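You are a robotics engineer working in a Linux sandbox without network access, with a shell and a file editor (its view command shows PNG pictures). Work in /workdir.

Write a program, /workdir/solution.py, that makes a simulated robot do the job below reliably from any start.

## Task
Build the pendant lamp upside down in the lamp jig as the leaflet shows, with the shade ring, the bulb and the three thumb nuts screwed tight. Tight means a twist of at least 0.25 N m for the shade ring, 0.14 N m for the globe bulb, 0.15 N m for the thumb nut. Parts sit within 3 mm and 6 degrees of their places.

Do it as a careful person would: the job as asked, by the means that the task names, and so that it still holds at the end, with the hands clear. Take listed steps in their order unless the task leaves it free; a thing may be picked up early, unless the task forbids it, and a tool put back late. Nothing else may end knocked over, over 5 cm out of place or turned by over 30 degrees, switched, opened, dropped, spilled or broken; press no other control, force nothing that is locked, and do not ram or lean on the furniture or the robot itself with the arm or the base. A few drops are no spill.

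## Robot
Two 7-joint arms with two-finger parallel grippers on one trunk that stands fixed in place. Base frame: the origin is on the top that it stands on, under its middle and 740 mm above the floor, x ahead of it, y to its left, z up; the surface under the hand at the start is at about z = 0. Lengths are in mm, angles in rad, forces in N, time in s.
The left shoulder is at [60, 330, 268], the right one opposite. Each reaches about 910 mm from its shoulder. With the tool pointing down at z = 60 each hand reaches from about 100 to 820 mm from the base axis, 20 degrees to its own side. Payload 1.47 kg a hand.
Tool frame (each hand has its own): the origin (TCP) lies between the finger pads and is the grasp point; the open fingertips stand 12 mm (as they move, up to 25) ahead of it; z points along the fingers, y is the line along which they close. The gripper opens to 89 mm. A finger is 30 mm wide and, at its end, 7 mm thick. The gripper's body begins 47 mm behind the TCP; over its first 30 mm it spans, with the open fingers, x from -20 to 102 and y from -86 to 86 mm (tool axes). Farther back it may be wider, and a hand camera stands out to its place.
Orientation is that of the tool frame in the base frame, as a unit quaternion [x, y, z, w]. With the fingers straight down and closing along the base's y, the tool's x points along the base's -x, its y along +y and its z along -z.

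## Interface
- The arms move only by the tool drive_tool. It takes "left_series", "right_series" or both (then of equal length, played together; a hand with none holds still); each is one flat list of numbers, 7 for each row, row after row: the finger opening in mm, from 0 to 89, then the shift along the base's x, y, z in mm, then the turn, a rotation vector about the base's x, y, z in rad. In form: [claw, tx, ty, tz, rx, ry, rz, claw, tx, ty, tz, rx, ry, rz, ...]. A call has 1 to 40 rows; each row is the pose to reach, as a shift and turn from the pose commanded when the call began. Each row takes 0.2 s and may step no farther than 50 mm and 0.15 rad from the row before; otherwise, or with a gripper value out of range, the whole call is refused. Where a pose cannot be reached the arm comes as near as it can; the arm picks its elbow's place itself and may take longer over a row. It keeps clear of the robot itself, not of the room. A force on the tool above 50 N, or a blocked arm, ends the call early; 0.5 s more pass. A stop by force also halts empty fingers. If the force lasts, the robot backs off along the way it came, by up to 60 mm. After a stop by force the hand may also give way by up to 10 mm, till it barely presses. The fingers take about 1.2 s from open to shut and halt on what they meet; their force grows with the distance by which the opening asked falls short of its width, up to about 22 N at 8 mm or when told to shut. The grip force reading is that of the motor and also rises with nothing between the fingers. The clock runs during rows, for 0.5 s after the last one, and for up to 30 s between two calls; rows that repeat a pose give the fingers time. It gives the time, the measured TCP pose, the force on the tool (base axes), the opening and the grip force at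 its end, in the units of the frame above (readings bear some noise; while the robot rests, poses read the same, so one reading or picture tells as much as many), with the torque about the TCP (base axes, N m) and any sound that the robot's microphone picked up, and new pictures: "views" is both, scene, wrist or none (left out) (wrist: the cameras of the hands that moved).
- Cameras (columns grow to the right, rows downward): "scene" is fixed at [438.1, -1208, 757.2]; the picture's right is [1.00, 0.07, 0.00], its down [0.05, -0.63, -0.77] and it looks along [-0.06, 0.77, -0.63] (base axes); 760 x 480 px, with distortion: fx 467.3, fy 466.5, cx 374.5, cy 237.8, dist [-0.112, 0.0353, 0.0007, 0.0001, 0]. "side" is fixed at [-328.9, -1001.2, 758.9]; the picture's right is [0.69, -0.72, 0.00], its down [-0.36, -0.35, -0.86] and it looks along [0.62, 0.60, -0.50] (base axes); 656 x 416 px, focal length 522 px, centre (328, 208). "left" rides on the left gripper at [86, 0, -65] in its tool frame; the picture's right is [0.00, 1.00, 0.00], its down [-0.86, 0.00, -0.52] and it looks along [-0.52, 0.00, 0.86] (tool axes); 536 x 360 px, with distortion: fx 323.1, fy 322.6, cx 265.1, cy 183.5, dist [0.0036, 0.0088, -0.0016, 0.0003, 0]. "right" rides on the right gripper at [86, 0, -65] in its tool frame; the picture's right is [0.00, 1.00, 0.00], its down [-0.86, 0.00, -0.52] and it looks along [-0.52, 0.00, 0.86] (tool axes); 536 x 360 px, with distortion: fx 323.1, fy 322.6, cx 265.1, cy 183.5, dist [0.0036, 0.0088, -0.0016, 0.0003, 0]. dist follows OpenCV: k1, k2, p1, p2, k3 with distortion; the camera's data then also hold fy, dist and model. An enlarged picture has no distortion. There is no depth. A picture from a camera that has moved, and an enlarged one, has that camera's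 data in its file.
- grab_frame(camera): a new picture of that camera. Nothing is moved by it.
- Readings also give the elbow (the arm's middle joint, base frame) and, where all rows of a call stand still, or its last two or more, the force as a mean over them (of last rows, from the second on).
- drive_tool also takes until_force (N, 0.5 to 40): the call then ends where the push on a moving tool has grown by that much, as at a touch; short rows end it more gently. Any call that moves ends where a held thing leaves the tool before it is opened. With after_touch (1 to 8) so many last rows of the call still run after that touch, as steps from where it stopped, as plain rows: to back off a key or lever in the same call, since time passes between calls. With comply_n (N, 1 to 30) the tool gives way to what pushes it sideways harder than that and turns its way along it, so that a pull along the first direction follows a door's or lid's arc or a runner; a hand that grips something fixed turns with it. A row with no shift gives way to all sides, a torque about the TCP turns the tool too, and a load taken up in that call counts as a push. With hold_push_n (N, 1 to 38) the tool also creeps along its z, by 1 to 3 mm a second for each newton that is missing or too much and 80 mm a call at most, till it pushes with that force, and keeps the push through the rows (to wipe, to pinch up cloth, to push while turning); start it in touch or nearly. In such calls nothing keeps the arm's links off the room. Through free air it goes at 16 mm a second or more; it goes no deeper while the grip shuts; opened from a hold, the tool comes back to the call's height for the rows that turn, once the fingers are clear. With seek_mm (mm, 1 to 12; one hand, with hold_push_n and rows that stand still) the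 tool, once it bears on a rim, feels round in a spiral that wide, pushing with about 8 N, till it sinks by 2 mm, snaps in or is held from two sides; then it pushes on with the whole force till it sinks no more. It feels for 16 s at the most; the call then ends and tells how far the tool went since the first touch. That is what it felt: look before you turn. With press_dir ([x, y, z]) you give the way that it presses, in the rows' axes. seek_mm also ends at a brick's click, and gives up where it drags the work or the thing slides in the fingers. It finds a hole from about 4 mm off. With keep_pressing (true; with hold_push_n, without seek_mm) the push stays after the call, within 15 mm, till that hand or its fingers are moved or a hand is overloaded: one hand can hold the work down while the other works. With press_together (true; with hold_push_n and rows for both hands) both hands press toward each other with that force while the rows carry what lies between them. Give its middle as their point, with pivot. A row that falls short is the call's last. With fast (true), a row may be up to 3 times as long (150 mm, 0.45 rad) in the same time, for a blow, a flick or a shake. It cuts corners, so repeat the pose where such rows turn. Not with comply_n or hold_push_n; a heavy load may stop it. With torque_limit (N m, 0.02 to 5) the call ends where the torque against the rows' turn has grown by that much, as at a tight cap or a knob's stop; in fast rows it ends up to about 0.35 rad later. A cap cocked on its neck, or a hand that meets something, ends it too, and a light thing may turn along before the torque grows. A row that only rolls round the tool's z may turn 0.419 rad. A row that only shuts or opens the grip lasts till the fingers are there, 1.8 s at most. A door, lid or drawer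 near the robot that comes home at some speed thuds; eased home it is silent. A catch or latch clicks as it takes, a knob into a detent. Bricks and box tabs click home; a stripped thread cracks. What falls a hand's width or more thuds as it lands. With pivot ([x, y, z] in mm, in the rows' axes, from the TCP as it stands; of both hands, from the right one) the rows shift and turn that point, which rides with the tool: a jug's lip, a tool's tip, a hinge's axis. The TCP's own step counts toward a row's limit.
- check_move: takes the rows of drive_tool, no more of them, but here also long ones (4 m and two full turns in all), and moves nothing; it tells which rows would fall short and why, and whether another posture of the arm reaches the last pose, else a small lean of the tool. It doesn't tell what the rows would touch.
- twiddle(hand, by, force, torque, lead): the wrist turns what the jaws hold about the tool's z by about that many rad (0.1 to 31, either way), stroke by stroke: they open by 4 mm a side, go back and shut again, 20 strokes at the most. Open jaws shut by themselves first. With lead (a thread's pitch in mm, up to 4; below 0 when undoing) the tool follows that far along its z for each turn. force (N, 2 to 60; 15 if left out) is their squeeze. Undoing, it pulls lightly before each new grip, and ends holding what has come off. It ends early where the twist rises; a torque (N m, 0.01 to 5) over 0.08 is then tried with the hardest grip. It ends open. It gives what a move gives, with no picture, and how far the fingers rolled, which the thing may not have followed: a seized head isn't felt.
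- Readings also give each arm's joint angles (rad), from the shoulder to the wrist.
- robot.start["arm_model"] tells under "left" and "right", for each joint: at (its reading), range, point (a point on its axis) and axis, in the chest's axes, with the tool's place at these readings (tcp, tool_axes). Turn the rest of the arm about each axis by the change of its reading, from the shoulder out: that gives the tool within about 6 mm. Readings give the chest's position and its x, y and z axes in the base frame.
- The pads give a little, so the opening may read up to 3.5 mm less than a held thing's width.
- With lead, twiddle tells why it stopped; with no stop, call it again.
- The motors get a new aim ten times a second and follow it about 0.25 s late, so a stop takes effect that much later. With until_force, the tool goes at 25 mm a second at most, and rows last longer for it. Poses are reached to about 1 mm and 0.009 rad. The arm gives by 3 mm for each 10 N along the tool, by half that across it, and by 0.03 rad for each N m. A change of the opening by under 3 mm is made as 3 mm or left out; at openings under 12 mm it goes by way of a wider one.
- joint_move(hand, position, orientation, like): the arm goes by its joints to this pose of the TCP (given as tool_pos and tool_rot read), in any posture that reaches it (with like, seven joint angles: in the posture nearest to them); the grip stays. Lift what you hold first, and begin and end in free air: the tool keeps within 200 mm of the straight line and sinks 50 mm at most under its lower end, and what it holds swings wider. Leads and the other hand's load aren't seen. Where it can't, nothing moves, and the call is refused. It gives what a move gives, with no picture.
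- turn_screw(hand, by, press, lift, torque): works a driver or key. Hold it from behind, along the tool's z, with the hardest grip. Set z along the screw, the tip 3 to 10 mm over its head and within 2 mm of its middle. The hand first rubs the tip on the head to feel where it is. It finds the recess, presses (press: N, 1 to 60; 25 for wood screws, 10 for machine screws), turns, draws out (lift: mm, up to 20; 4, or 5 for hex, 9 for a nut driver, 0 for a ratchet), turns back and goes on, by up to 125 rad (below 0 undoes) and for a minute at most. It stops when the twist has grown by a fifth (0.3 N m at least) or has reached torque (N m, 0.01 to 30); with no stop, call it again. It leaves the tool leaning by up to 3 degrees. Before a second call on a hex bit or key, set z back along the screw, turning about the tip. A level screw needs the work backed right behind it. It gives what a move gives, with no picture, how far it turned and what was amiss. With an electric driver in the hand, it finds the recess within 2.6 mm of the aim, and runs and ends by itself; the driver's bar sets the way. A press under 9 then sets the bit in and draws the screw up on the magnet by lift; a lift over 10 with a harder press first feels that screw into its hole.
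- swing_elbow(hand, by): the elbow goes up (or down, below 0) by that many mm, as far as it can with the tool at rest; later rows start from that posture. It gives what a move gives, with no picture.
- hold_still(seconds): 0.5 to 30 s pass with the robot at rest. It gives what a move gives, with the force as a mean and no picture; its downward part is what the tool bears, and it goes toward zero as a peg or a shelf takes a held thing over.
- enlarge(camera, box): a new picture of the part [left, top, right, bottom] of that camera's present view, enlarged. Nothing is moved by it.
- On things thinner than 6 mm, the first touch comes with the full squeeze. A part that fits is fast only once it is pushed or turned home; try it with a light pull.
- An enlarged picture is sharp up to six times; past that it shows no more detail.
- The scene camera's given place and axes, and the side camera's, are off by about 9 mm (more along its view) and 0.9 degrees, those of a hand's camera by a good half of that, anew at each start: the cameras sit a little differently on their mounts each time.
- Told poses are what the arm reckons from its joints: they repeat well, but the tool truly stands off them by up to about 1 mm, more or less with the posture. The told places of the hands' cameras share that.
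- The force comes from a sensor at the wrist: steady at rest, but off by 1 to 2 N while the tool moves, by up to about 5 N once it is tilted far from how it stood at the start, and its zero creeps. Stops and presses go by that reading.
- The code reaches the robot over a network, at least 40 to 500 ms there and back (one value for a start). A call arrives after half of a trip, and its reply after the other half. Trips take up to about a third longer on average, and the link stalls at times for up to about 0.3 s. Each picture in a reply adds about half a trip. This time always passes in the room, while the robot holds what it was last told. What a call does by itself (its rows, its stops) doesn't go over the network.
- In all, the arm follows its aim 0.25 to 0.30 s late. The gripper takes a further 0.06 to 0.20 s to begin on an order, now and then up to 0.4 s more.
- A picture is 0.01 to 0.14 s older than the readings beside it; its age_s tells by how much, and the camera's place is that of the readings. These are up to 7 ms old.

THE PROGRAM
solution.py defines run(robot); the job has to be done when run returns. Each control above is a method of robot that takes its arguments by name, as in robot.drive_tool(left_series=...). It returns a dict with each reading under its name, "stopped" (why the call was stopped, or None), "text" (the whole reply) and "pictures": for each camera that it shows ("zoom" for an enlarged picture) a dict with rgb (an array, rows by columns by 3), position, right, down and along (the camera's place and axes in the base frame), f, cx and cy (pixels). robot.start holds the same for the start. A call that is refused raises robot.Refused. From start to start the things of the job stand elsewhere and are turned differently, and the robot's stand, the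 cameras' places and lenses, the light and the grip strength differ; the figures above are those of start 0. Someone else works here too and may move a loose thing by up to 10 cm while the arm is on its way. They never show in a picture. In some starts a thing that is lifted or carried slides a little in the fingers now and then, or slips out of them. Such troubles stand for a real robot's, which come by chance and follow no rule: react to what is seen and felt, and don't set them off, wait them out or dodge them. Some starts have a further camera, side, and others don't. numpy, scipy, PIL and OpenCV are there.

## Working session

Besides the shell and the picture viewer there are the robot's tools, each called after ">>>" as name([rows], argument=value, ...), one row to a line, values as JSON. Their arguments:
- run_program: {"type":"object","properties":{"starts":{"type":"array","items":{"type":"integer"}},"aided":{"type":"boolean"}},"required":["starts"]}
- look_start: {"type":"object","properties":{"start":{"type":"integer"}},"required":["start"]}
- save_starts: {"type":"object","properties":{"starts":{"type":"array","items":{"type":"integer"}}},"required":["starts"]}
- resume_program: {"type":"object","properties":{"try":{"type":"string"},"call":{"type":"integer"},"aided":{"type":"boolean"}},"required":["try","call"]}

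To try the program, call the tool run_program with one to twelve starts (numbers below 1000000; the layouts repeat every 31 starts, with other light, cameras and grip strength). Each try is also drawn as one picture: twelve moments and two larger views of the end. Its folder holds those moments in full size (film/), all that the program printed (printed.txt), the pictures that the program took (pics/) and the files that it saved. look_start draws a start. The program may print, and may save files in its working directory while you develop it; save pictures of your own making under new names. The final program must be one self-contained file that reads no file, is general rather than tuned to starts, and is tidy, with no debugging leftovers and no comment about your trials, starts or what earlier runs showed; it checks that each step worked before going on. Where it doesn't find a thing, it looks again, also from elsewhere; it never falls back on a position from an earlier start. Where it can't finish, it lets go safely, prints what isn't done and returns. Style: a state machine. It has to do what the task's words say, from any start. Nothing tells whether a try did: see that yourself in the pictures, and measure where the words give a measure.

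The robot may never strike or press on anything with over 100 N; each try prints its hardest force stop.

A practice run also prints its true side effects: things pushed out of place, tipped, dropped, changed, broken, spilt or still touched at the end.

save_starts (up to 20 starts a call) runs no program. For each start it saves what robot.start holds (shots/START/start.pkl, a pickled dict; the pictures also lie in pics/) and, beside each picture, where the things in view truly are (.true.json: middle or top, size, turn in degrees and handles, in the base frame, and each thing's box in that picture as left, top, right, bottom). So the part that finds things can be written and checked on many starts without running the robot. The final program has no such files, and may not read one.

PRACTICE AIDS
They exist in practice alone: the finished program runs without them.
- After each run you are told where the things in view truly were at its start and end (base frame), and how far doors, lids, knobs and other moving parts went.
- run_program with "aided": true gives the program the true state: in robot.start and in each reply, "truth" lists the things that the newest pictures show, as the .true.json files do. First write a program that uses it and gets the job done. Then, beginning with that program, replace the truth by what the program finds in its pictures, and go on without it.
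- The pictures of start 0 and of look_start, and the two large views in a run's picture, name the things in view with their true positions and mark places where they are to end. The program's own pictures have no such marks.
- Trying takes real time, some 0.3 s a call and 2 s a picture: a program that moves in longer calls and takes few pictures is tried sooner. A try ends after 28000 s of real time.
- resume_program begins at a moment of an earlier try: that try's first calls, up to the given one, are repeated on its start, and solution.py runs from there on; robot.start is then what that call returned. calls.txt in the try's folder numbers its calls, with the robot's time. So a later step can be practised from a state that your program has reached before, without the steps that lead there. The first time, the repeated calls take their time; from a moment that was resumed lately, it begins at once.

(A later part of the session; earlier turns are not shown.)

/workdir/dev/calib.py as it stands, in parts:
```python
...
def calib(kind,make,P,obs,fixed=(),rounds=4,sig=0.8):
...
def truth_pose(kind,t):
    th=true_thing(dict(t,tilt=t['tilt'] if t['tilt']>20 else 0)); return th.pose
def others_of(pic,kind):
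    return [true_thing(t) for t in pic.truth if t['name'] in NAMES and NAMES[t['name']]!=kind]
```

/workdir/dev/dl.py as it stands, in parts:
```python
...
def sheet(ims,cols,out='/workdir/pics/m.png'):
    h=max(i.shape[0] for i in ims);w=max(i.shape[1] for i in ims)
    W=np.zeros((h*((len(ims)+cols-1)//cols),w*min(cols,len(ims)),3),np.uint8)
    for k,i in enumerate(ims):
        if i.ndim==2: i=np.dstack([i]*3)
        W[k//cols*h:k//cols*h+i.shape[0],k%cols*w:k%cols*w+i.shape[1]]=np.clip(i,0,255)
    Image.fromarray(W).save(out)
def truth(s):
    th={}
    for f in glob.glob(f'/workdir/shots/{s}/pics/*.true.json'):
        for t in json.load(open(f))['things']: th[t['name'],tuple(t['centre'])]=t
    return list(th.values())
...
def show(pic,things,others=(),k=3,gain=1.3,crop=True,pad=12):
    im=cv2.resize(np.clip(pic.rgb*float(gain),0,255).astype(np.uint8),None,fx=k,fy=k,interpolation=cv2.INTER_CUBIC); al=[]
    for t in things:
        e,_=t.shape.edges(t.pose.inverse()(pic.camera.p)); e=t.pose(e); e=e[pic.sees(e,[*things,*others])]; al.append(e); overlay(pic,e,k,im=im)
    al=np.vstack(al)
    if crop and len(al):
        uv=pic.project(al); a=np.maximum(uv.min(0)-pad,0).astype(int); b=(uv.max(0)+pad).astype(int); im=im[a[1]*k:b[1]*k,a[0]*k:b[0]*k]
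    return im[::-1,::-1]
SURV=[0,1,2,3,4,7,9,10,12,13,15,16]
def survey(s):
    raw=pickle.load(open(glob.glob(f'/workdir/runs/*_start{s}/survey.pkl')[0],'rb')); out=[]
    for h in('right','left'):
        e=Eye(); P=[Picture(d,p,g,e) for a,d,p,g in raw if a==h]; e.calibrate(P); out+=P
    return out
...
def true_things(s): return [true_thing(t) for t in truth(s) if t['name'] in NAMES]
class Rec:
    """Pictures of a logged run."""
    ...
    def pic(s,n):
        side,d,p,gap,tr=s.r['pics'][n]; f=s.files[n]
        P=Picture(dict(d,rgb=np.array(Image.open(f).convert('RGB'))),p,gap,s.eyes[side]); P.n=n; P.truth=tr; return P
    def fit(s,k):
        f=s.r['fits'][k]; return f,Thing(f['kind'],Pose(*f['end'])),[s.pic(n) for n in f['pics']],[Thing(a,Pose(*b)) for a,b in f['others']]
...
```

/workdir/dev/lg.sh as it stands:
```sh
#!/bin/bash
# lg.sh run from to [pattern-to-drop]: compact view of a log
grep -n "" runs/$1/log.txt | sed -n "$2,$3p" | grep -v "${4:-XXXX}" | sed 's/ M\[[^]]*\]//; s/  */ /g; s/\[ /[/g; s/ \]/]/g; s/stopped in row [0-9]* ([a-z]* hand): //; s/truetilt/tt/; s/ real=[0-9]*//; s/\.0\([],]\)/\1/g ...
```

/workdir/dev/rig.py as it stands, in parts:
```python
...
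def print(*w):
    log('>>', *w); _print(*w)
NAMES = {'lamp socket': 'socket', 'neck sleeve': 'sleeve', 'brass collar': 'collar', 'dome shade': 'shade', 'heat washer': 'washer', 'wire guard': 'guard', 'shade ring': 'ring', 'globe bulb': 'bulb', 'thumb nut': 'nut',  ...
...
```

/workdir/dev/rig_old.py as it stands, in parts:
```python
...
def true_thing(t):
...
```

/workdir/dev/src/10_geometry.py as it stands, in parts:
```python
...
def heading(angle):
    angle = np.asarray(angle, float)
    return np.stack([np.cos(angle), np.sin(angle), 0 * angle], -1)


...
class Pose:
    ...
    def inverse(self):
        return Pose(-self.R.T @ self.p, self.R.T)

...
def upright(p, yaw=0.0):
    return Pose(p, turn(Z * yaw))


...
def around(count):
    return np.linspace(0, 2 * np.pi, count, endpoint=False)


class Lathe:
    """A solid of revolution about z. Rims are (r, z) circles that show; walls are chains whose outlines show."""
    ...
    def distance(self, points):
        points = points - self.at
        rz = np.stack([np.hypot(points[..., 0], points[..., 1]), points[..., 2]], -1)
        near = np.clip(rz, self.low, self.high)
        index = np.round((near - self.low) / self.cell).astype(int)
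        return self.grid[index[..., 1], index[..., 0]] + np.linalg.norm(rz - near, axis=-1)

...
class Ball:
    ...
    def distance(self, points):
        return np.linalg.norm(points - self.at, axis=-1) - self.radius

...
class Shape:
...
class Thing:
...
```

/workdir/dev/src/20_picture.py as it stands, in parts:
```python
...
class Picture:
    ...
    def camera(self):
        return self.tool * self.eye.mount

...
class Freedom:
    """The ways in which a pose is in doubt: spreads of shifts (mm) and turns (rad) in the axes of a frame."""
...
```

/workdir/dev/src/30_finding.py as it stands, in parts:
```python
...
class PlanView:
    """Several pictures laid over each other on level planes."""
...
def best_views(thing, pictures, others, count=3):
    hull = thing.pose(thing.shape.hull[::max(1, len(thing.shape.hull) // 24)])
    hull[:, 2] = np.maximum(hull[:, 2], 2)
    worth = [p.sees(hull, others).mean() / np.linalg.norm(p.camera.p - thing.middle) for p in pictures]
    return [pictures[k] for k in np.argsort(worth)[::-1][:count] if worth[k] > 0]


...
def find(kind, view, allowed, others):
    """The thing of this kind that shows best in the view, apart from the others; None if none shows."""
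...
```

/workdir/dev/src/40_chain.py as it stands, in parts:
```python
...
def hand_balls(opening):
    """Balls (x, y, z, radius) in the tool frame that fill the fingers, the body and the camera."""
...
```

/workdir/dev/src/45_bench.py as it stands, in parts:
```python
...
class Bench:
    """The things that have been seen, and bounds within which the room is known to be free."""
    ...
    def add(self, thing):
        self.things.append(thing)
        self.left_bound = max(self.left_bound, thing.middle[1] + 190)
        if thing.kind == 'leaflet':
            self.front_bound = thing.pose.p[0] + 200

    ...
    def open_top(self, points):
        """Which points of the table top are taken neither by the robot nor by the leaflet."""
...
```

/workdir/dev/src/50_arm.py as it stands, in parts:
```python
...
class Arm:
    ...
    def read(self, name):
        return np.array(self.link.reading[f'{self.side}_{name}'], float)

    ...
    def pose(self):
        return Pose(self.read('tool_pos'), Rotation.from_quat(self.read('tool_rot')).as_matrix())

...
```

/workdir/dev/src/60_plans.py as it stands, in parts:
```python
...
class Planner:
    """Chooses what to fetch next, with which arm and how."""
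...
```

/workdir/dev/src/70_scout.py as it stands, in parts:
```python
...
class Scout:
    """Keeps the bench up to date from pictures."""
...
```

```bash
cd /workdir; cat > /tmp/v.py <<'E'
exec(open('/workdir/dev/dl.py').read())
R=Rec('029_start10'); p=R.pic(41); print(p.tool.R, p.tool.p)
b=R.r['bench'][0][1]; things=[Thing(k,Pose(*q)) for k,q,_ in b]
lf=[t for t in things if t.kind=='leaflet'][0]; print(lf.pose.p,lf.pose.yaw)
balls=hand_balls(56); goal=Pose((558,-220,41.2),p.tool.R); c=goal(balls[:,:3])
for t in things:
    d=t.distance(c)-balls[:,3]
    if d.min()<25: print(t.kind,d.min(),balls[d.argmin()],c[d.argmin()])
sheet([show(p,[lf],k=2,crop=False),show(R.pic(59),[lf],k=2,crop=False)],2)
E
python3 /tmp/v.py; sed -n 1,50p dev/src/40_chain.py; dev/lg.sh 029_start10 55 66; grep -n "stops so far\|hardest" runs/029_start10/printed.txt | head -3
```

```text
[[-0.89  0.46  0.  ]
 [ 0.46  0.89 -0.  ]
 [-0.   -0.   -1.  ]] [ 557.2 -220.7  112.1]
[ 577.88 -172.07   -0.83] 0.021207017047234385
leaflet 6.408070942070597 [-12.5   31.6   16.98   3.7 ] [ 583.62 -197.69   24.21]
block 3.84414293692444 [  9.5  -34.     0.58   6.5 ] [ 533.95 -245.84   40.64]
socket 8.145061656560635 [ 12.5  -31.6   16.98   3.7 ] [ 532.39 -242.34   24.24]


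# ---------------------------------------------------------------------------
# Kinematics and the bulk of an arm
# ---------------------------------------------------------------------------

WIDE = 88.8
LINK_BALLS = 10


def tip_reach(opening):
    """How far the fingertips stand ahead of the TCP; the fingers ride on 55 mm links."""
    return 11.0 + np.sqrt(55.0 ** 2 - (35.5 - (WIDE - opening) / 2) ** 2) - 42.0


def finger_solids(opening):
    half, tip = opening / 2, tip_reach(opening)
    return [Slab((-15.5, side * half, tip - back), (15.5, side * (half + thick), tip - front))
            for side in (1, -1) for thick, front, back in ((7.3, 0, 16), (13, 16, 40), (30, 40, 75))]


def hand_balls(opening):
    """Balls (x, y, z, radius) in the tool frame that fill the fingers, the body and the camera."""
    half, tip = opening / 2, tip_reach(opening)
    balls = [(x, side * (half + out), tip - back, radius) for side in (1, -1)
             for out, back, radius, span in ((3.6, 3.6, 3.7, 12.5), (3.6, 10, 3.7, 12.5), (6, 20, 6.5, 9.5),
                                             (6, 32, 7, 9), (11, 46, 10, 8), (26, 61, 13, 6))
             for x in np.linspace(-span, span, 5 if radius < 5 else 3)]
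    balls += [(0, y, -68, 21) for y in (-30, 0, 30)] + [(0, y, -95, 30) for y in (-28, 28)]
    balls += [(0, 0, -125, 43), (0, 0, -165, 46), (55, 0, -100, 10), (72, 0, -88, 10), (-43, 0, -92, 19)]
    balls += [(x, y, z, 13) for y in (-9, 9) for x, z in ((86, -67), (93, -80))]
    return np.array(balls, float)


class Chain:
    """Kinematics of one arm; every method takes a batch of joint vectors."""

    def __init__(self, model, chest):
        self.limits = np.array(model['range'])
        self.zero = np.array(model['at'])
        self.axes = unit(np.array(model['axis']) @ chest.R.T)
        self.points = chest(model['point'])
        self.tcp = chest(model['tcp'])
        self.tool = turn(turn_vector(chest.R @ np.array(model['tool_axes']).T))
        self.crosses = [np.cross(axis, np.eye(3)).T for axis in self.axes]
        self.shoulder = self.points[1]

    def forward(self, q):
        """Tool places, tool axes, joint places and joint axes."""
        q = np.atleast_2d(q) - self.zero
55:APPROACH t=122.1 right socket spot=[295.4 194.7 26.9]
56: #57 130.2 drive r p[499.9,-203.9,329.6] F[-0.2,0,-0.1] g55.9 
57: #58 136.8 joint r p[574,-256.5,102.5] F[-0.5,-0.2,-0.1] g55.9 
58: sight@59 40 [(0.5, 296)] moved [-0.7 -0.5 2.1] socket [481.8 -182.7 28.] tilt 93.8 ERR [0.3 -0.4 1.6] tt 94 
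59: tab socket [481.8 -182.7 28.] tilt 93.8 ERR [0.3 -0.4 1.6] tt 94
60:GRIP t=136.8 
61: #60 139.3 drive r p[572.6,-253.3,95.2] F[-0.3,0.3,-0.1] g55.9 
62: #61 142.8 driveF r p[563,-234.9,51.7] F[-0.1,-0.1,-0.2] g55.9 
63: #62 145.1 driveF r p[558.7,-224.7,34.9] F[-0.5,0.2,1.3] g55.9 TOUCH
64: #63 146.3 driveF r p[558.7,-224.9,34.9] F[-0.9,-0.3,1] g55.9 TOUCH
65: #64 148.2 drive r p[559.6,-225.7,34.7] F[-0.1,-0.1,0] g38.0 
66: #65 150.4 drive r p[559.2,-224.6,74.9] F[-0.1,0,-1.7] g38.0 
```

View /workdir/pics/m.png

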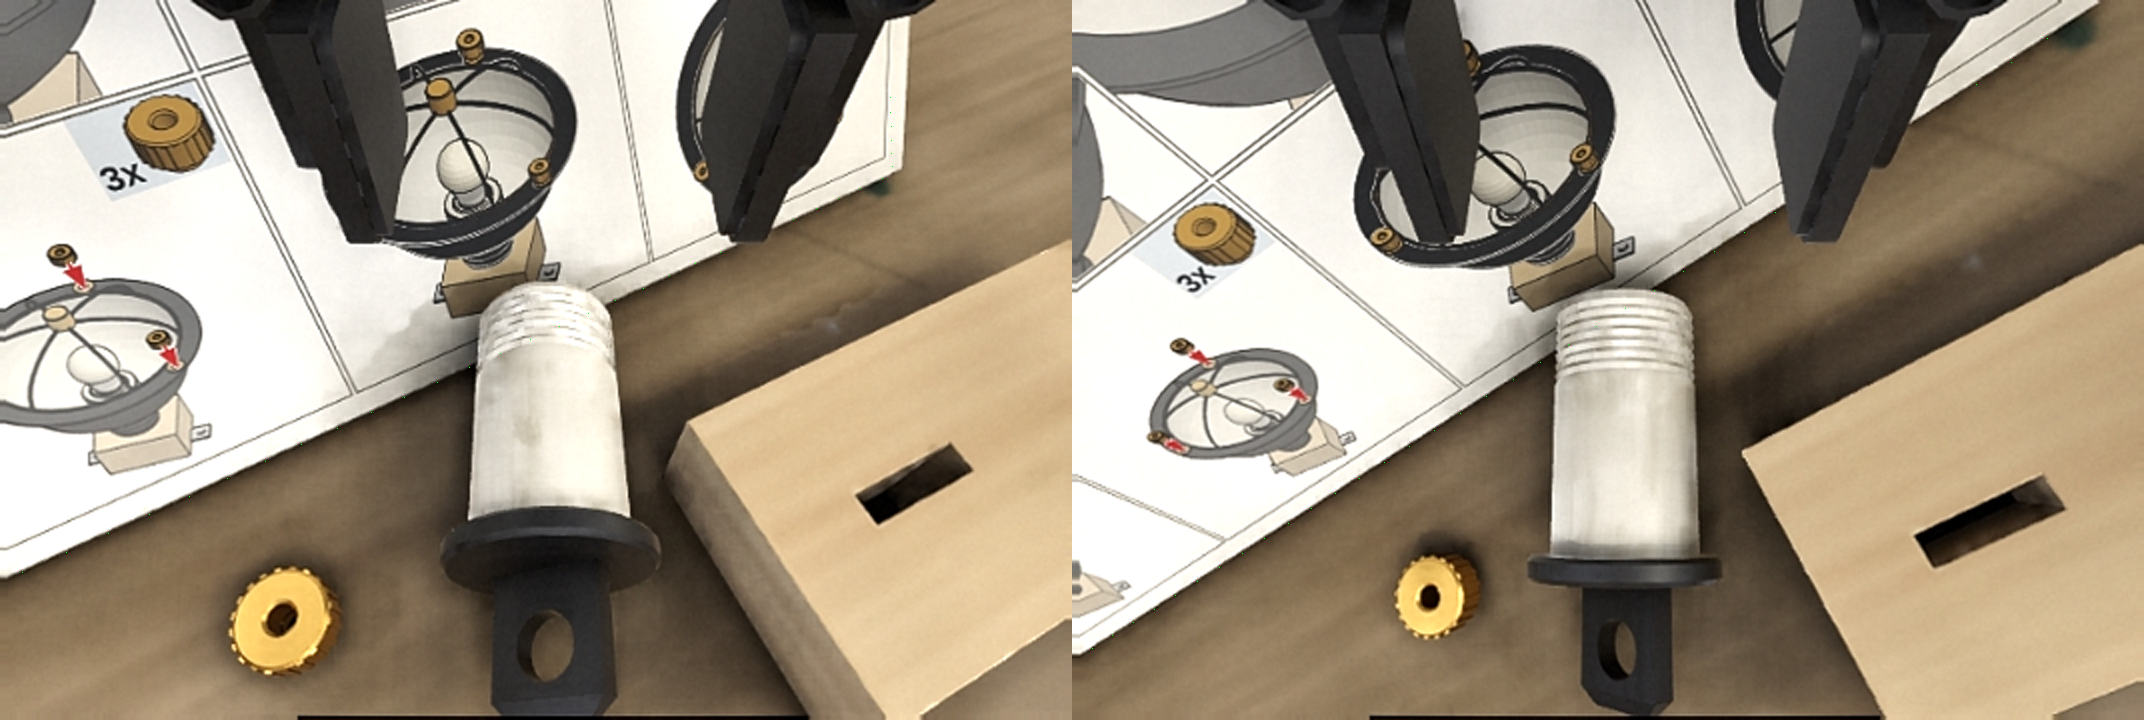

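```bash
cd /workdir; cat > /tmp/v.py <<'E'
exec(open('/workdir/dev/dl.py').read())
for s in (9,10,13,15,19,25,30):
    T=true_things(s); lf=[t for t in T if t.kind=='leaflet'][0]; so=[t for t in T if t.kind=='socket'][0]
    pts=so.pose(np.vstack([19*heading(around(60))+100*Z,17.5*heading(around(60))+102*Z])); d=lf.distance(pts); print(s,d.min().round(1),pts[d.argmin()].round(),round(np.degrees(so.pose.tilt)),lf.pose.p)
print([t for t in truth(9) if 'leaf' in t['name']])
for s in (0,2,9,10,17):
    b=Rec(f'029_start{s}').r['bench'][0][1]; lf=[t for t in true_things(s) if t.kind=='leaflet'][0]
    q=[Pose(*q) for k,q,_ in b if k=='leaflet'][0]; print(s,q.p-lf.pose.p,np.degrees(q.yaw-lf.pose.yaw).round(1))
E
python3 /tmp/v.py
```

```text
9 33.6 [ 578. -227.   50.] 55 [ 582.51 -128.68    0.  ]
10 17.1 [ 561. -167.    8.] 94 [ 575.51 -169.68    0.  ]
13 39.3 [ 583. -319.   64.] 46 [ 582.51 -151.68    0.  ]
15 67.4 [ 510. -115.    4.] 95 [ 577.5 -150.     0. ]
19 208.0 [ 357. -261.   16.] 96 [ 564.5 -123.     0. ]
25 176.3 [ 377. -210.    9.] 95 [ 555.56 -152.63    0.  ]
30 165.6 [ 410. -401.   16.] 96 [ 563.5 -130.     0. ]
[{'name': 'lamp leaflet', 'centre': [679.0, -127.0, 133.0], 'size': [420.0, 193.0, 265.0], 'yaw': -89.0, 'tilt': 0, 'foot_top_z': [0.0, 265.0], 'box': [-12, 152, 322, 367]}]
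0 [ 1.55 -3.94 -0.26] 0.3
2 [-6.02  0.73 -0.71] -1.9
9 [0.27 2.73 0.31] 0.3
10 [ 2.37 -2.38 -0.83] 0.2
17 [-0.1  -6.06 -0.73] -0.8
```

```bash
cd /workdir; cat > /tmp/v.py <<'E'
exec(open('/workdir/dev/dl.py').read())
for s in SURV:
    P=survey(s); b=Bench(); sc=Scout(b,Planner(b,[])); b.shoulders=[np.array([60,330,268]),np.array([60,-330,268])]
    lf=[t for t in true_things(s) if t.kind=='leaflet'][0]; V=PlanView(P,(60,-800),(740,850))
    f=find('leaflet',V,b.open_top(V.points),[]); e=lf.pose.inverse()*f.pose; out=f'{s} leaflet err {e.p.round(1)} {np.degrees(e.yaw):.1f}'
    if s in(9,10,13):
        b.add(lf); so=find('socket',V,b.open_top(V.points),[lf])
        pts=so.pose(np.vstack([19*heading(around(60))+100*Z,17.5*heading(around(60))+102*Z])); d=lf.distance(pts); out+=f' socket {d.min():.1f} {pts[d.argmin()].round()} {np.degrees(so.pose.tilt):.0f}'
    print(out)
    if s in (2,10): 
        v=best_views(f,P,[]); globals().setdefault('ims',[]).extend(show(p,[f],k=2,crop=False,gain=1) for p in v[:2])
sheet([i[:600] for i in ims],2)
E
python3 /tmp/v.py
```

```text
0 leaflet err [ 1.3 -3.4 -0.4] 0.3
1 leaflet err [-1.7 -0.8 -0.1] -0.2
2 leaflet err [-5.6 -1.5  1.7] 0.1
3 leaflet err [ 1.1 -5.9 -0.3] 0.1
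4 leaflet err [-0.  -1.4  0.6] 0.6
7 leaflet err [-0.  -0.6  1.5] -0.1
9 leaflet err [-0.2  2.5  1.2] 0.3 socket 2.9 [ 608. -177.   40.] 57
10 leaflet err [ 2.1 -2.2  0.3] 0.2 socket 1.8 [ 578. -219.    6.] 93
12 leaflet err [-0.7 -1.6  1.4] 0.6
13 leaflet err [-5.2 -0.3  0.1] -2.0 socket 9.5 [ 614. -281.   58.] 45
15 leaflet err [ 2.  -0.1  1. ] -2.3
16 leaflet err [-1.  -2.6  0.6] 0.1
```

View /workdir/pics/m.png

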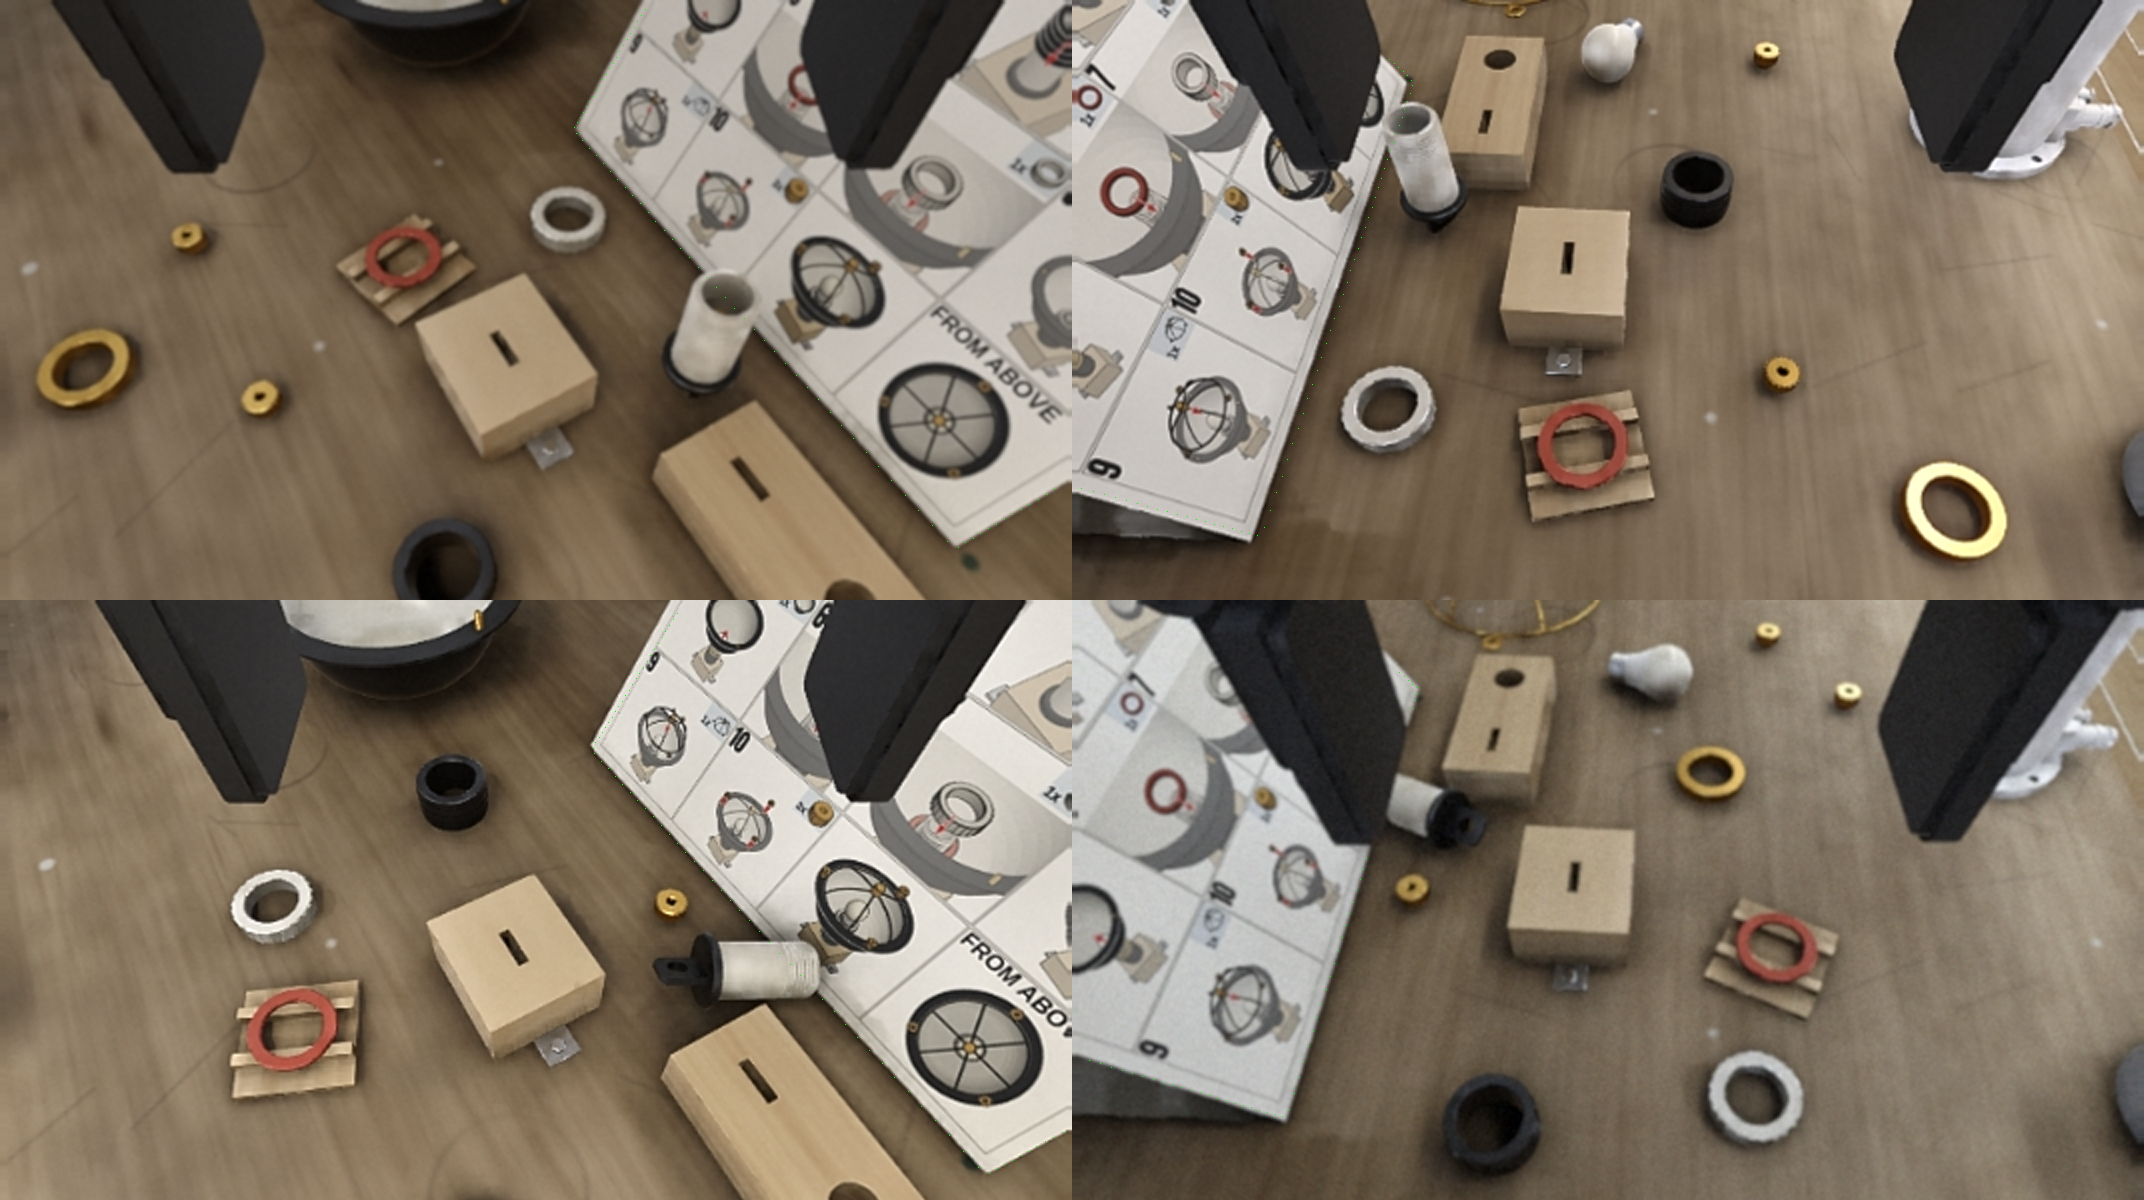

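```bash
cd /workdir; cat > /tmp/v.py <<'E'
exec(open('/workdir/dev/calib.py').read())
import inspect
def gather(kind,sh,maxd=300,maxtilt=3,survey_too=False):
    obs=[]
    for s in (0,2,9,10,17):
        R=Rec(f'029_start{s}'); last=None
        for n in R.r['pics']:
            d=R.r['pics'][n][1]
            for t in [x for x in R.r['pics'][n][4] if NAMES.get(x['name'])==kind]:
                if t['tilt']>maxtilt: continue
                if np.linalg.norm(np.array(d['position'])-t['centre'])>maxd or (last is not None and np.linalg.norm(np.array(d['position'])-last)<12): continue
                p=R.pic(n); oth=others_of(p,kind)+[Thing('jig',upright((405,-130,0),np.pi/2))]
                oth=[o for o in oth if not(o.kind=='socket' and o.pose.tilt>0.3)]
                th=Thing(kind,truth_pose(kind,t),sh)
                pose,q,c=fit(th,[p],Freedom(upright(th.middle),(.7,.7,.7),(.01,.01,.01)),oth)
                if q>0.35 and c>80: obs.append((p,pose,oth,np.array(t['centre']))); last=np.array(d['position'])
    return obs
def mk(h0):
    def make(ri=19.6,ro=28,bi=1,bo=1,bb=1,fl=1,h=h0):
        return Shape(Lathe([(ri,0),(ro-bb,0),(ro,bb),(ro,h-bo),(ro-bo,h),(ri+bi,h),(ri,h-bi)],[(ro,bb),(ro,h-bo),(ro-bo,h),(ri+bi,h),(ri,h-bi)],[[(ro,bb),(ro,h-bo)]]*(h>8)))
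    return make
ims=[]
for kind,ri,ro,h,b in (('sleeve',19.6,27.1,32,1),('collar',19.6,29.1,12,1),('washer',19.6,28.1,4,.6),('ring',19.4,28.1,14,1),('nut',3.3,11.1,16,1)):
    make=mk(h); P=dict(ri=ri,ro=ro,bi=b,bo=b,bb=b); obs=gather(kind,make(**P)); print(kind); P,poses=calib(kind,make,P,obs)
    o=np.argsort([np.linalg.norm(x[0].camera.p-x[3]) for x in obs])
    for k in (o[0],o[len(o)//3]):
        im=show(obs[k][0],[Thing(kind,poses[k],make(**P))],obs[k][2],k=4,gain=1.3); ims.append(cv2.resize(im,None,fx=400/max(im.shape),fy=400/max(im.shape),interpolation=cv2.INTER_AREA))
sheet(ims,4)
E
time python3 /tmp/v.py; cp /tmp/v.py dev/cal_tubes.py
```

```text
sleeve
{'ri': '19.35±0.02', 'ro': '27.10±0.02', 'bi': '0.66±0.01', 'bo': '1.00±1.50', 'bb': '1.00±1.50'}
err mean [0.46 0.12 0.18] sd [0.63 0.59 0.55] res 0.4356410256410257 78
collar
{'ri': '19.50±1.50', 'ro': '28.97±0.02', 'bi': '0.82±1.50', 'bo': '0.77±0.02', 'bb': '0.78±0.04'}
err mean [-0.21 -0.13 -0.35] sd [0.56 0.55 0.54] res 0.36956521739130443 23
washer
{'ri': '19.48±1.50', 'ro': '28.08±0.01', 'bi': '0.18±1.50', 'bo': '0.04±1.50', 'bb': '1.88±0.03'}
err mean [ 0.35  0.03 -0.65] sd [0.72 0.73 0.64] res 0.31259259259259264 54
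ring
{'ri': '19.22±0.03', 'ro': '28.39±0.04', 'bi': '0.82±0.02', 'bo': '0.87±0.02', 'bb': '0.95±0.07'}
err mean [-0.2   0.09  0.03] sd [0.63 0.51 0.33] res 0.3785714285714285 28
nut
{'ri': '2.93±0.02', 'ro': '11.25±0.02', 'bi': '0.71±0.02', 'bo': '0.85±0.02', 'bb': '1.67±0.10'}
err mean [ 0.02 -0.15  0.1 ] sd [0.4  0.27 0.37] res 0.4229850746268657 67
real	0m56.193s
user	1m29.330s
sys	0m1.468s
```

View /workdir/pics/m.png

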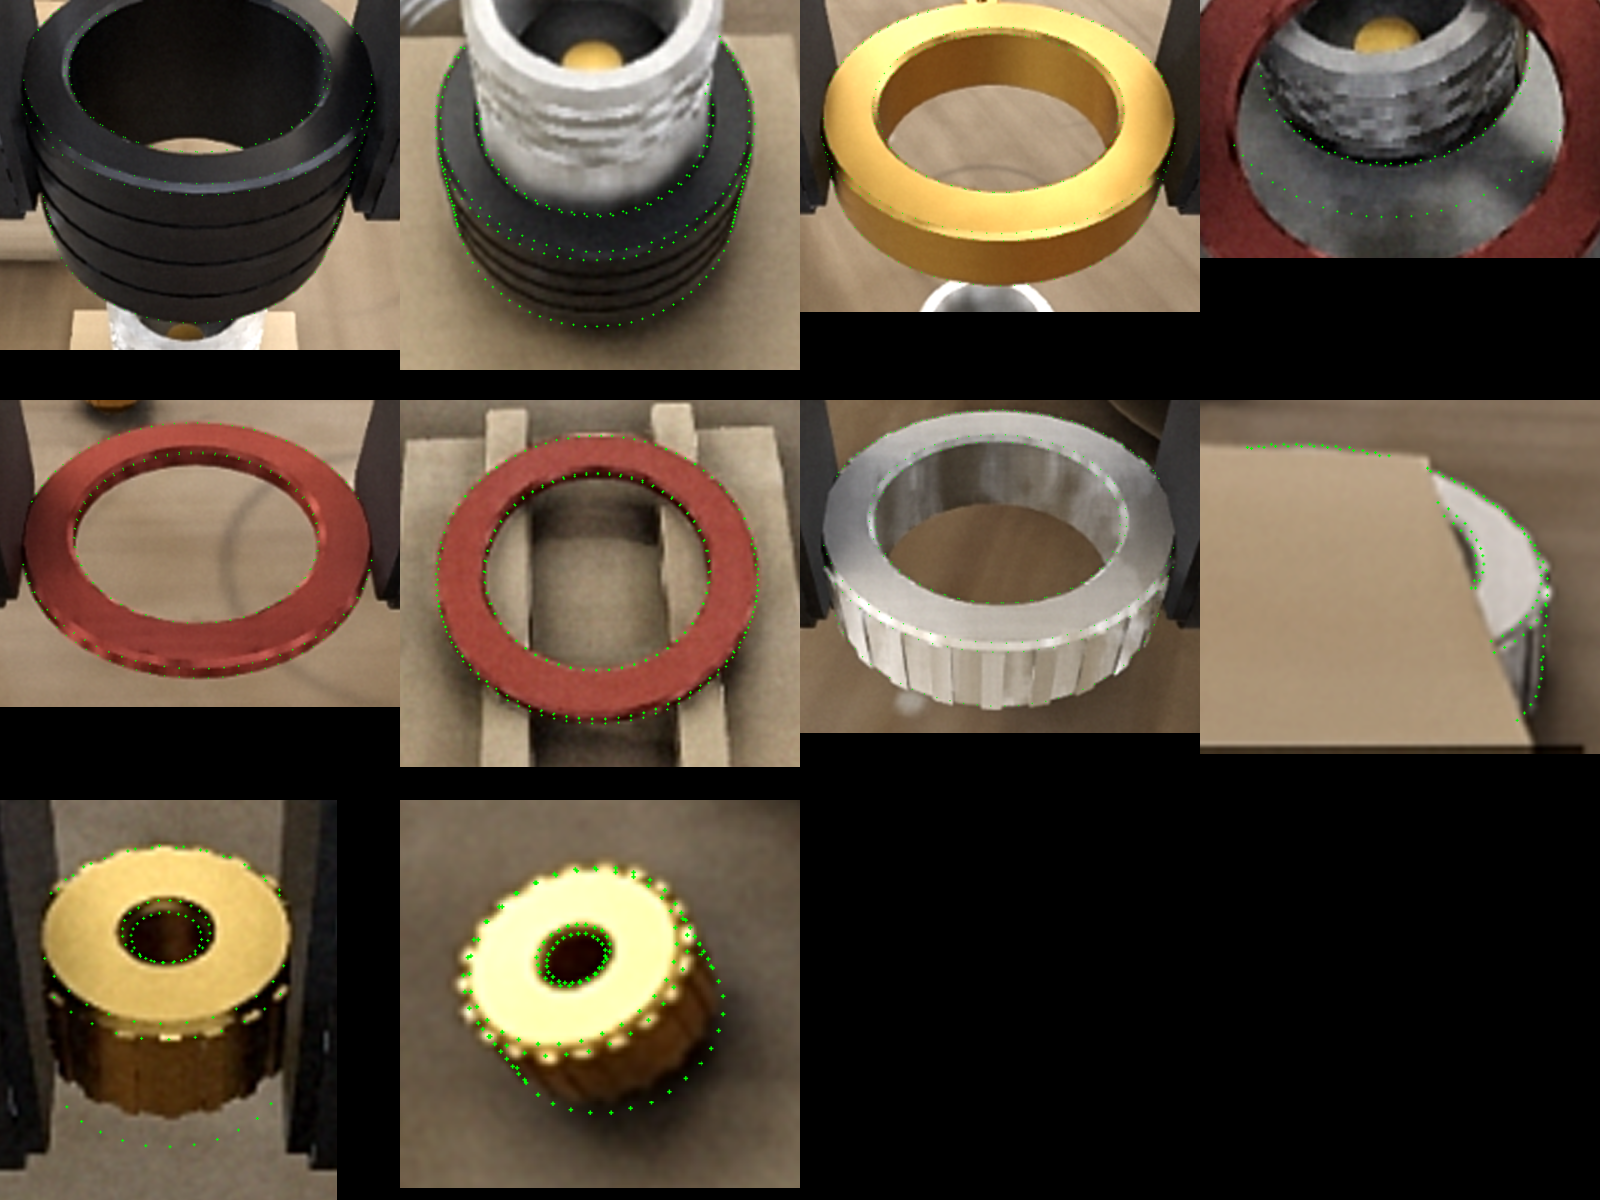

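```bash
cd /workdir; python3 - <<'E'
s=open('dev/cal_tubes.py').read()
s=s[:s.index('def mk(')]+'''
def mk(h):
    def make(ri,ro,b,foot,ib):
        return Shape(Lathe([(ri+ib,0),(ro-b,0) if foot<3 else (6,0),(ro-b,0) if foot<3 else (6,foot),(ro,foot),(ro,h-b),(ro-b,h),(ri+b,h),(ri,h-b),(ri,ib)],[(ro,foot),(ro,h-b),(ro-b,h),(ri+b,h),(ri,h-b),(ri,ib)],[[(ro,foot),(ro,h-b)]]*(h>8)))
    return make
ims=[]
for kind,ri,ro,h,b,foot in (('sleeve',19.42,27.1,32,.8,1),('collar',19.5,29.1,12,.8,.8),('washer',19.5,28.1,4,.4,.5),('ring',19.2,28.4,14,.85,1),('nut',3.0,11.2,16,.8,5.2)):
    make=mk(h); P=dict(ri=ri,ro=ro,b=b,foot=foot,ib=0.6); obs=gather(kind,make(**P),230); print(kind); P,poses=calib(kind,make,P,obs)
    o=np.argsort([np.linalg.norm(x[0].camera.p-x[3]) for x in obs])
    im=show(obs[o[0]][0],[Thing(kind,poses[o[0]],make(**P))],obs[o[0]][2],k=4,gain=1.3); ims.append(cv2.resize(im,None,fx=400/max(im.shape),fy=400/max(im.shape),interpolation=cv2.INTER_AREA))
R=Rec('029_start0')
for n in R.r['pics']:
    t=[x for x in R.r['pics'][n][4] if x['name']=='globe bulb']
    if t and 385<n<412:
        p=R.pic(n); im=show(p,[true_thing(t[0])],k=4,gain=1); ims.append(cv2.resize(im,None,fx=400/max(im.shape),fy=400/max(im.shape),interpolation=cv2.INTER_AREA)); print(n,t)
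sheet(ims,4)
'''
open('/tmp/v.py','w').write(s)
E
python3 /tmp/v.py
```

```text
sleeve
{'ri': '19.43±0.02', 'ro': '27.05±0.02', 'b': '0.56±0.01', 'foot': '0.95±0.05', 'ib': '1.27±0.09'}
err mean [0.45 0.34 0.09] sd [0.52 0.57 0.47] res 0.45088888888888895 45
collar
{'ri': '19.53±0.03', 'ro': '28.96±0.04', 'b': '0.76±0.01', 'foot': '0.83±0.05', 'ib': '0.78±0.05'}
err mean [-0.27  0.02 -0.13] sd [0.7  0.48 0.59] res 0.360625 16
washer
{'ri': '19.38±0.03', 'ro': '27.88±0.03', 'b': '0.02±0.01', 'foot': '2.25±0.05', 'ib': '2.16±0.04'}
err mean [ 0.27 -0.32 -0.35] sd [0.56 0.43 0.52] res 0.34321428571428575 28
ring
{'ri': '19.29±0.04', 'ro': '28.40±0.06', 'b': '0.80±0.02', 'foot': '0.87±0.11', 'ib': '0.83±0.07'}
err mean [-0.19 -0.02  0.08] sd [0.5  0.45 0.33] res 0.41200000000000003 10
nut
{'ri': '3.01±0.02', 'ro': '11.24±0.02', 'b': '0.78±0.02', 'foot': '5.56±0.09', 'ib': '-0.26±0.56'}
err mean [ 0.   -0.15  0.12] sd [0.53 0.35 0.3 ] res 0.43217391304347824 23
389 [{'name': 'globe bulb', 'centre': [311.0, -187.0, 20.0], 'size': [46.0, 46.0, 84.0], 'yaw': 36.0, 'tilt': 79, 'foot_top_z': [-11.0, 50.0]}]
394 [{'name': 'globe bulb', 'centre': [311.0, -187.0, 20.0], 'size': [46.0, 46.0, 84.0], 'yaw': 36.0, 'tilt': 79, 'foot_top_z': [-11.0, 50.0]}]
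403 [{'name': 'globe bulb', 'centre': [180.0, -163.0, 71.0], 'size': [46.0, 46.0, 84.0], 'yaw': -92.0, 'tilt': 83, 'foot_top_z': [43.0, 99.0]}]
410 [{'name': 'globe bulb', 'centre': [181.0, -165.0, 20.0], 'size': [46.0, 46.0, 84.0], 'yaw': -90.0, 'tilt': 79, 'foot_top_z': [-11.0, 50.0]}]
```

View /workdir/pics/m.png

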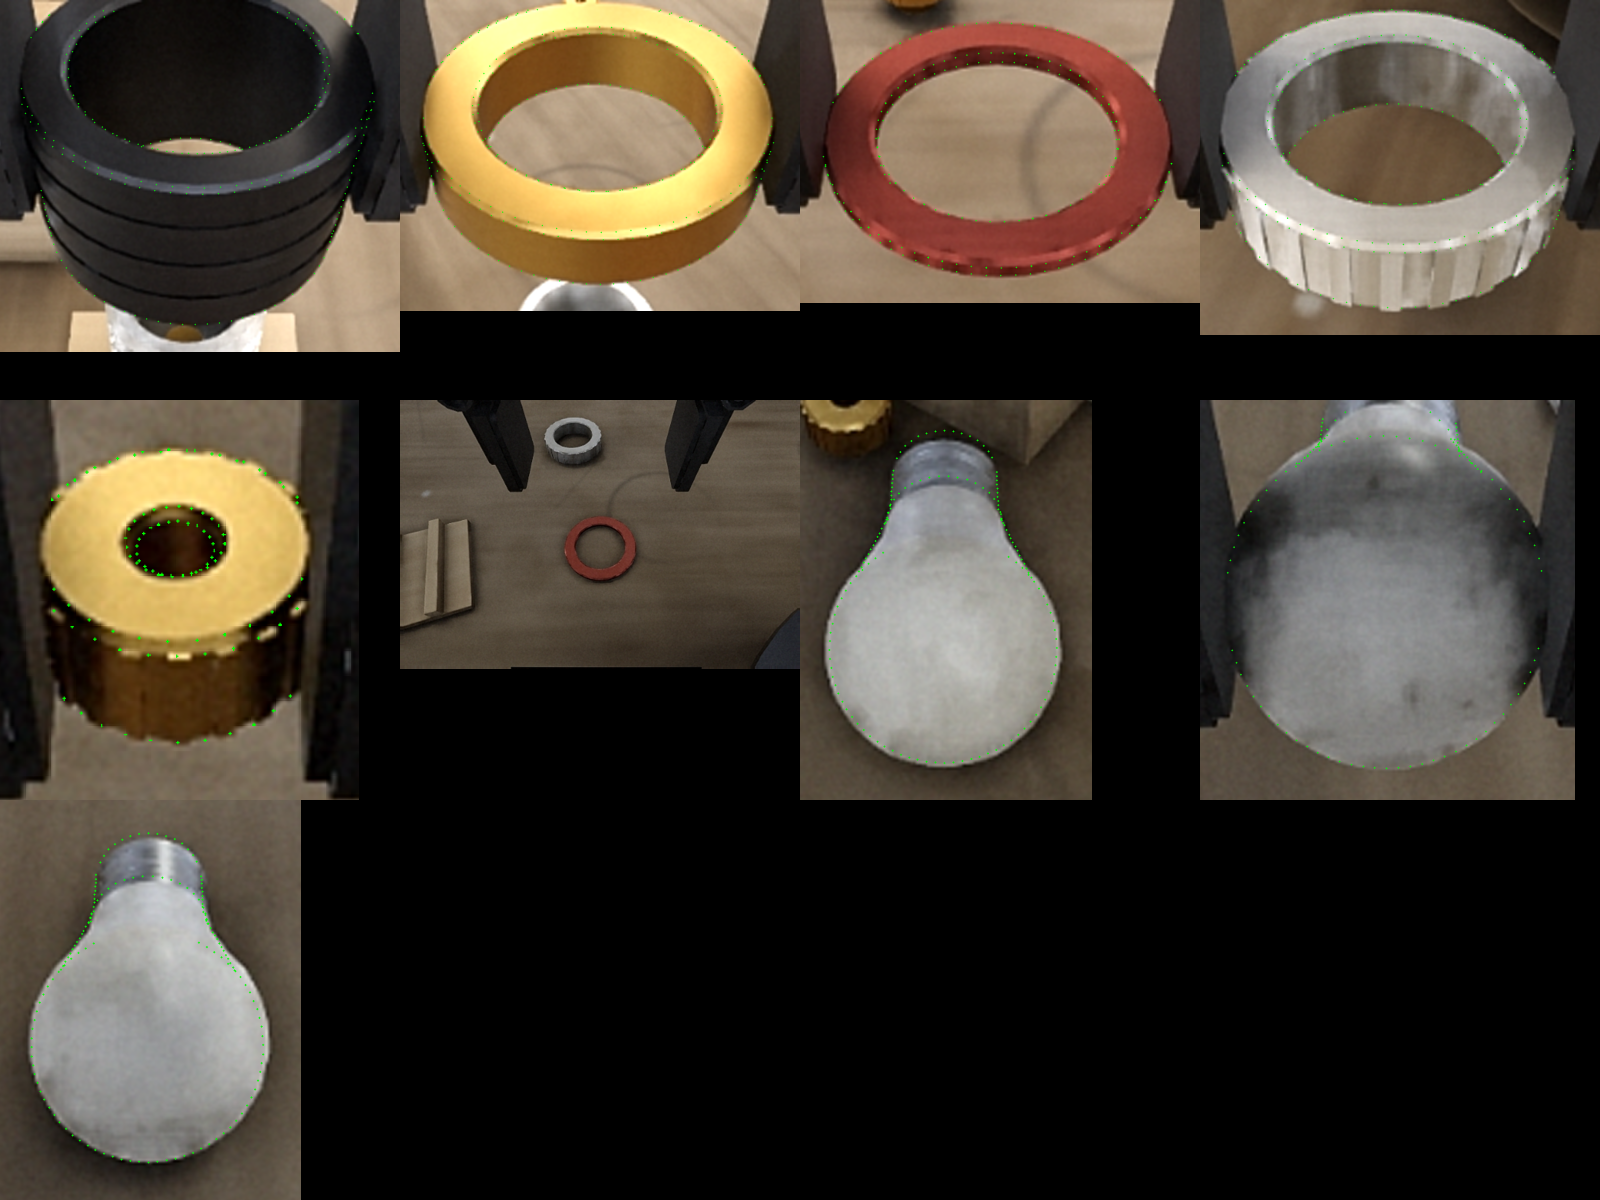

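```bash
cd /workdir; python3 - <<'E'
s=open('dev/cal_tubes.py').read()
s=s[:s.index('def mk(')]+'''
def make(g=61.0,gr=23.2,t0=7.0,tr=12.4,t1=22.0,nr=13.1,n1=13.6,n2=15.4,n3=18.2,dr=9.0,dz=3.0):
    neck=[(nr,t1+.5),(n1,28),(n2,35),(n3,43),(20.5,49)]
    return Shape(Ball((0,0,g),gr),Lathe([(0,0),(4,0),(dr,dz),(tr,t0),(tr,t1)]+neck+[(0,49)],[(tr,t0),(nr,t1)],[[(4,0),(dr,dz),(tr,t0),(tr,t1-.5)],neck[:4]]))
P={k:v.default*1.0 for k,v in inspect.signature(make).parameters.items()}
obs=gather('bulb',make(**P),330,90); P,poses=calib('bulb',make,P,obs,rounds=6); ims=[]
o=np.argsort([np.linalg.norm(x[0].camera.p-x[3]) for x in obs])
for k in o[[0,1,2,4,8,12,16,24]]:
    im=show(obs[k][0],[Thing('bulb',poses[k],make(**P))],obs[k][2],k=5,gain=1.3); ims.append(cv2.resize(im,None,fx=400/max(im.shape),fy=400/max(im.shape),interpolation=cv2.INTER_AREA))
sheet(ims,4)
'''
open('/tmp/v.py','w').write(s)
E
python3 /tmp/v.py
```

```text
{'g': '60.14±0.12', 'gr': '23.99±0.02', 't0': '6.69±0.10', 'tr': '13.00±1.50', 't1': '22.77±0.12', 'nr': '13.28±0.04', 'n1': '14.10±0.05', 'n2': '15.78±0.06', 'n3': '18.83±0.07', 'dr': '10.16±0.39', 'dz': '3.55±0.33'}
err mean [ 0.31 -0.14 -0.07] sd [0.43 0.29 0.37] res 0.2854761904761905 42
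```

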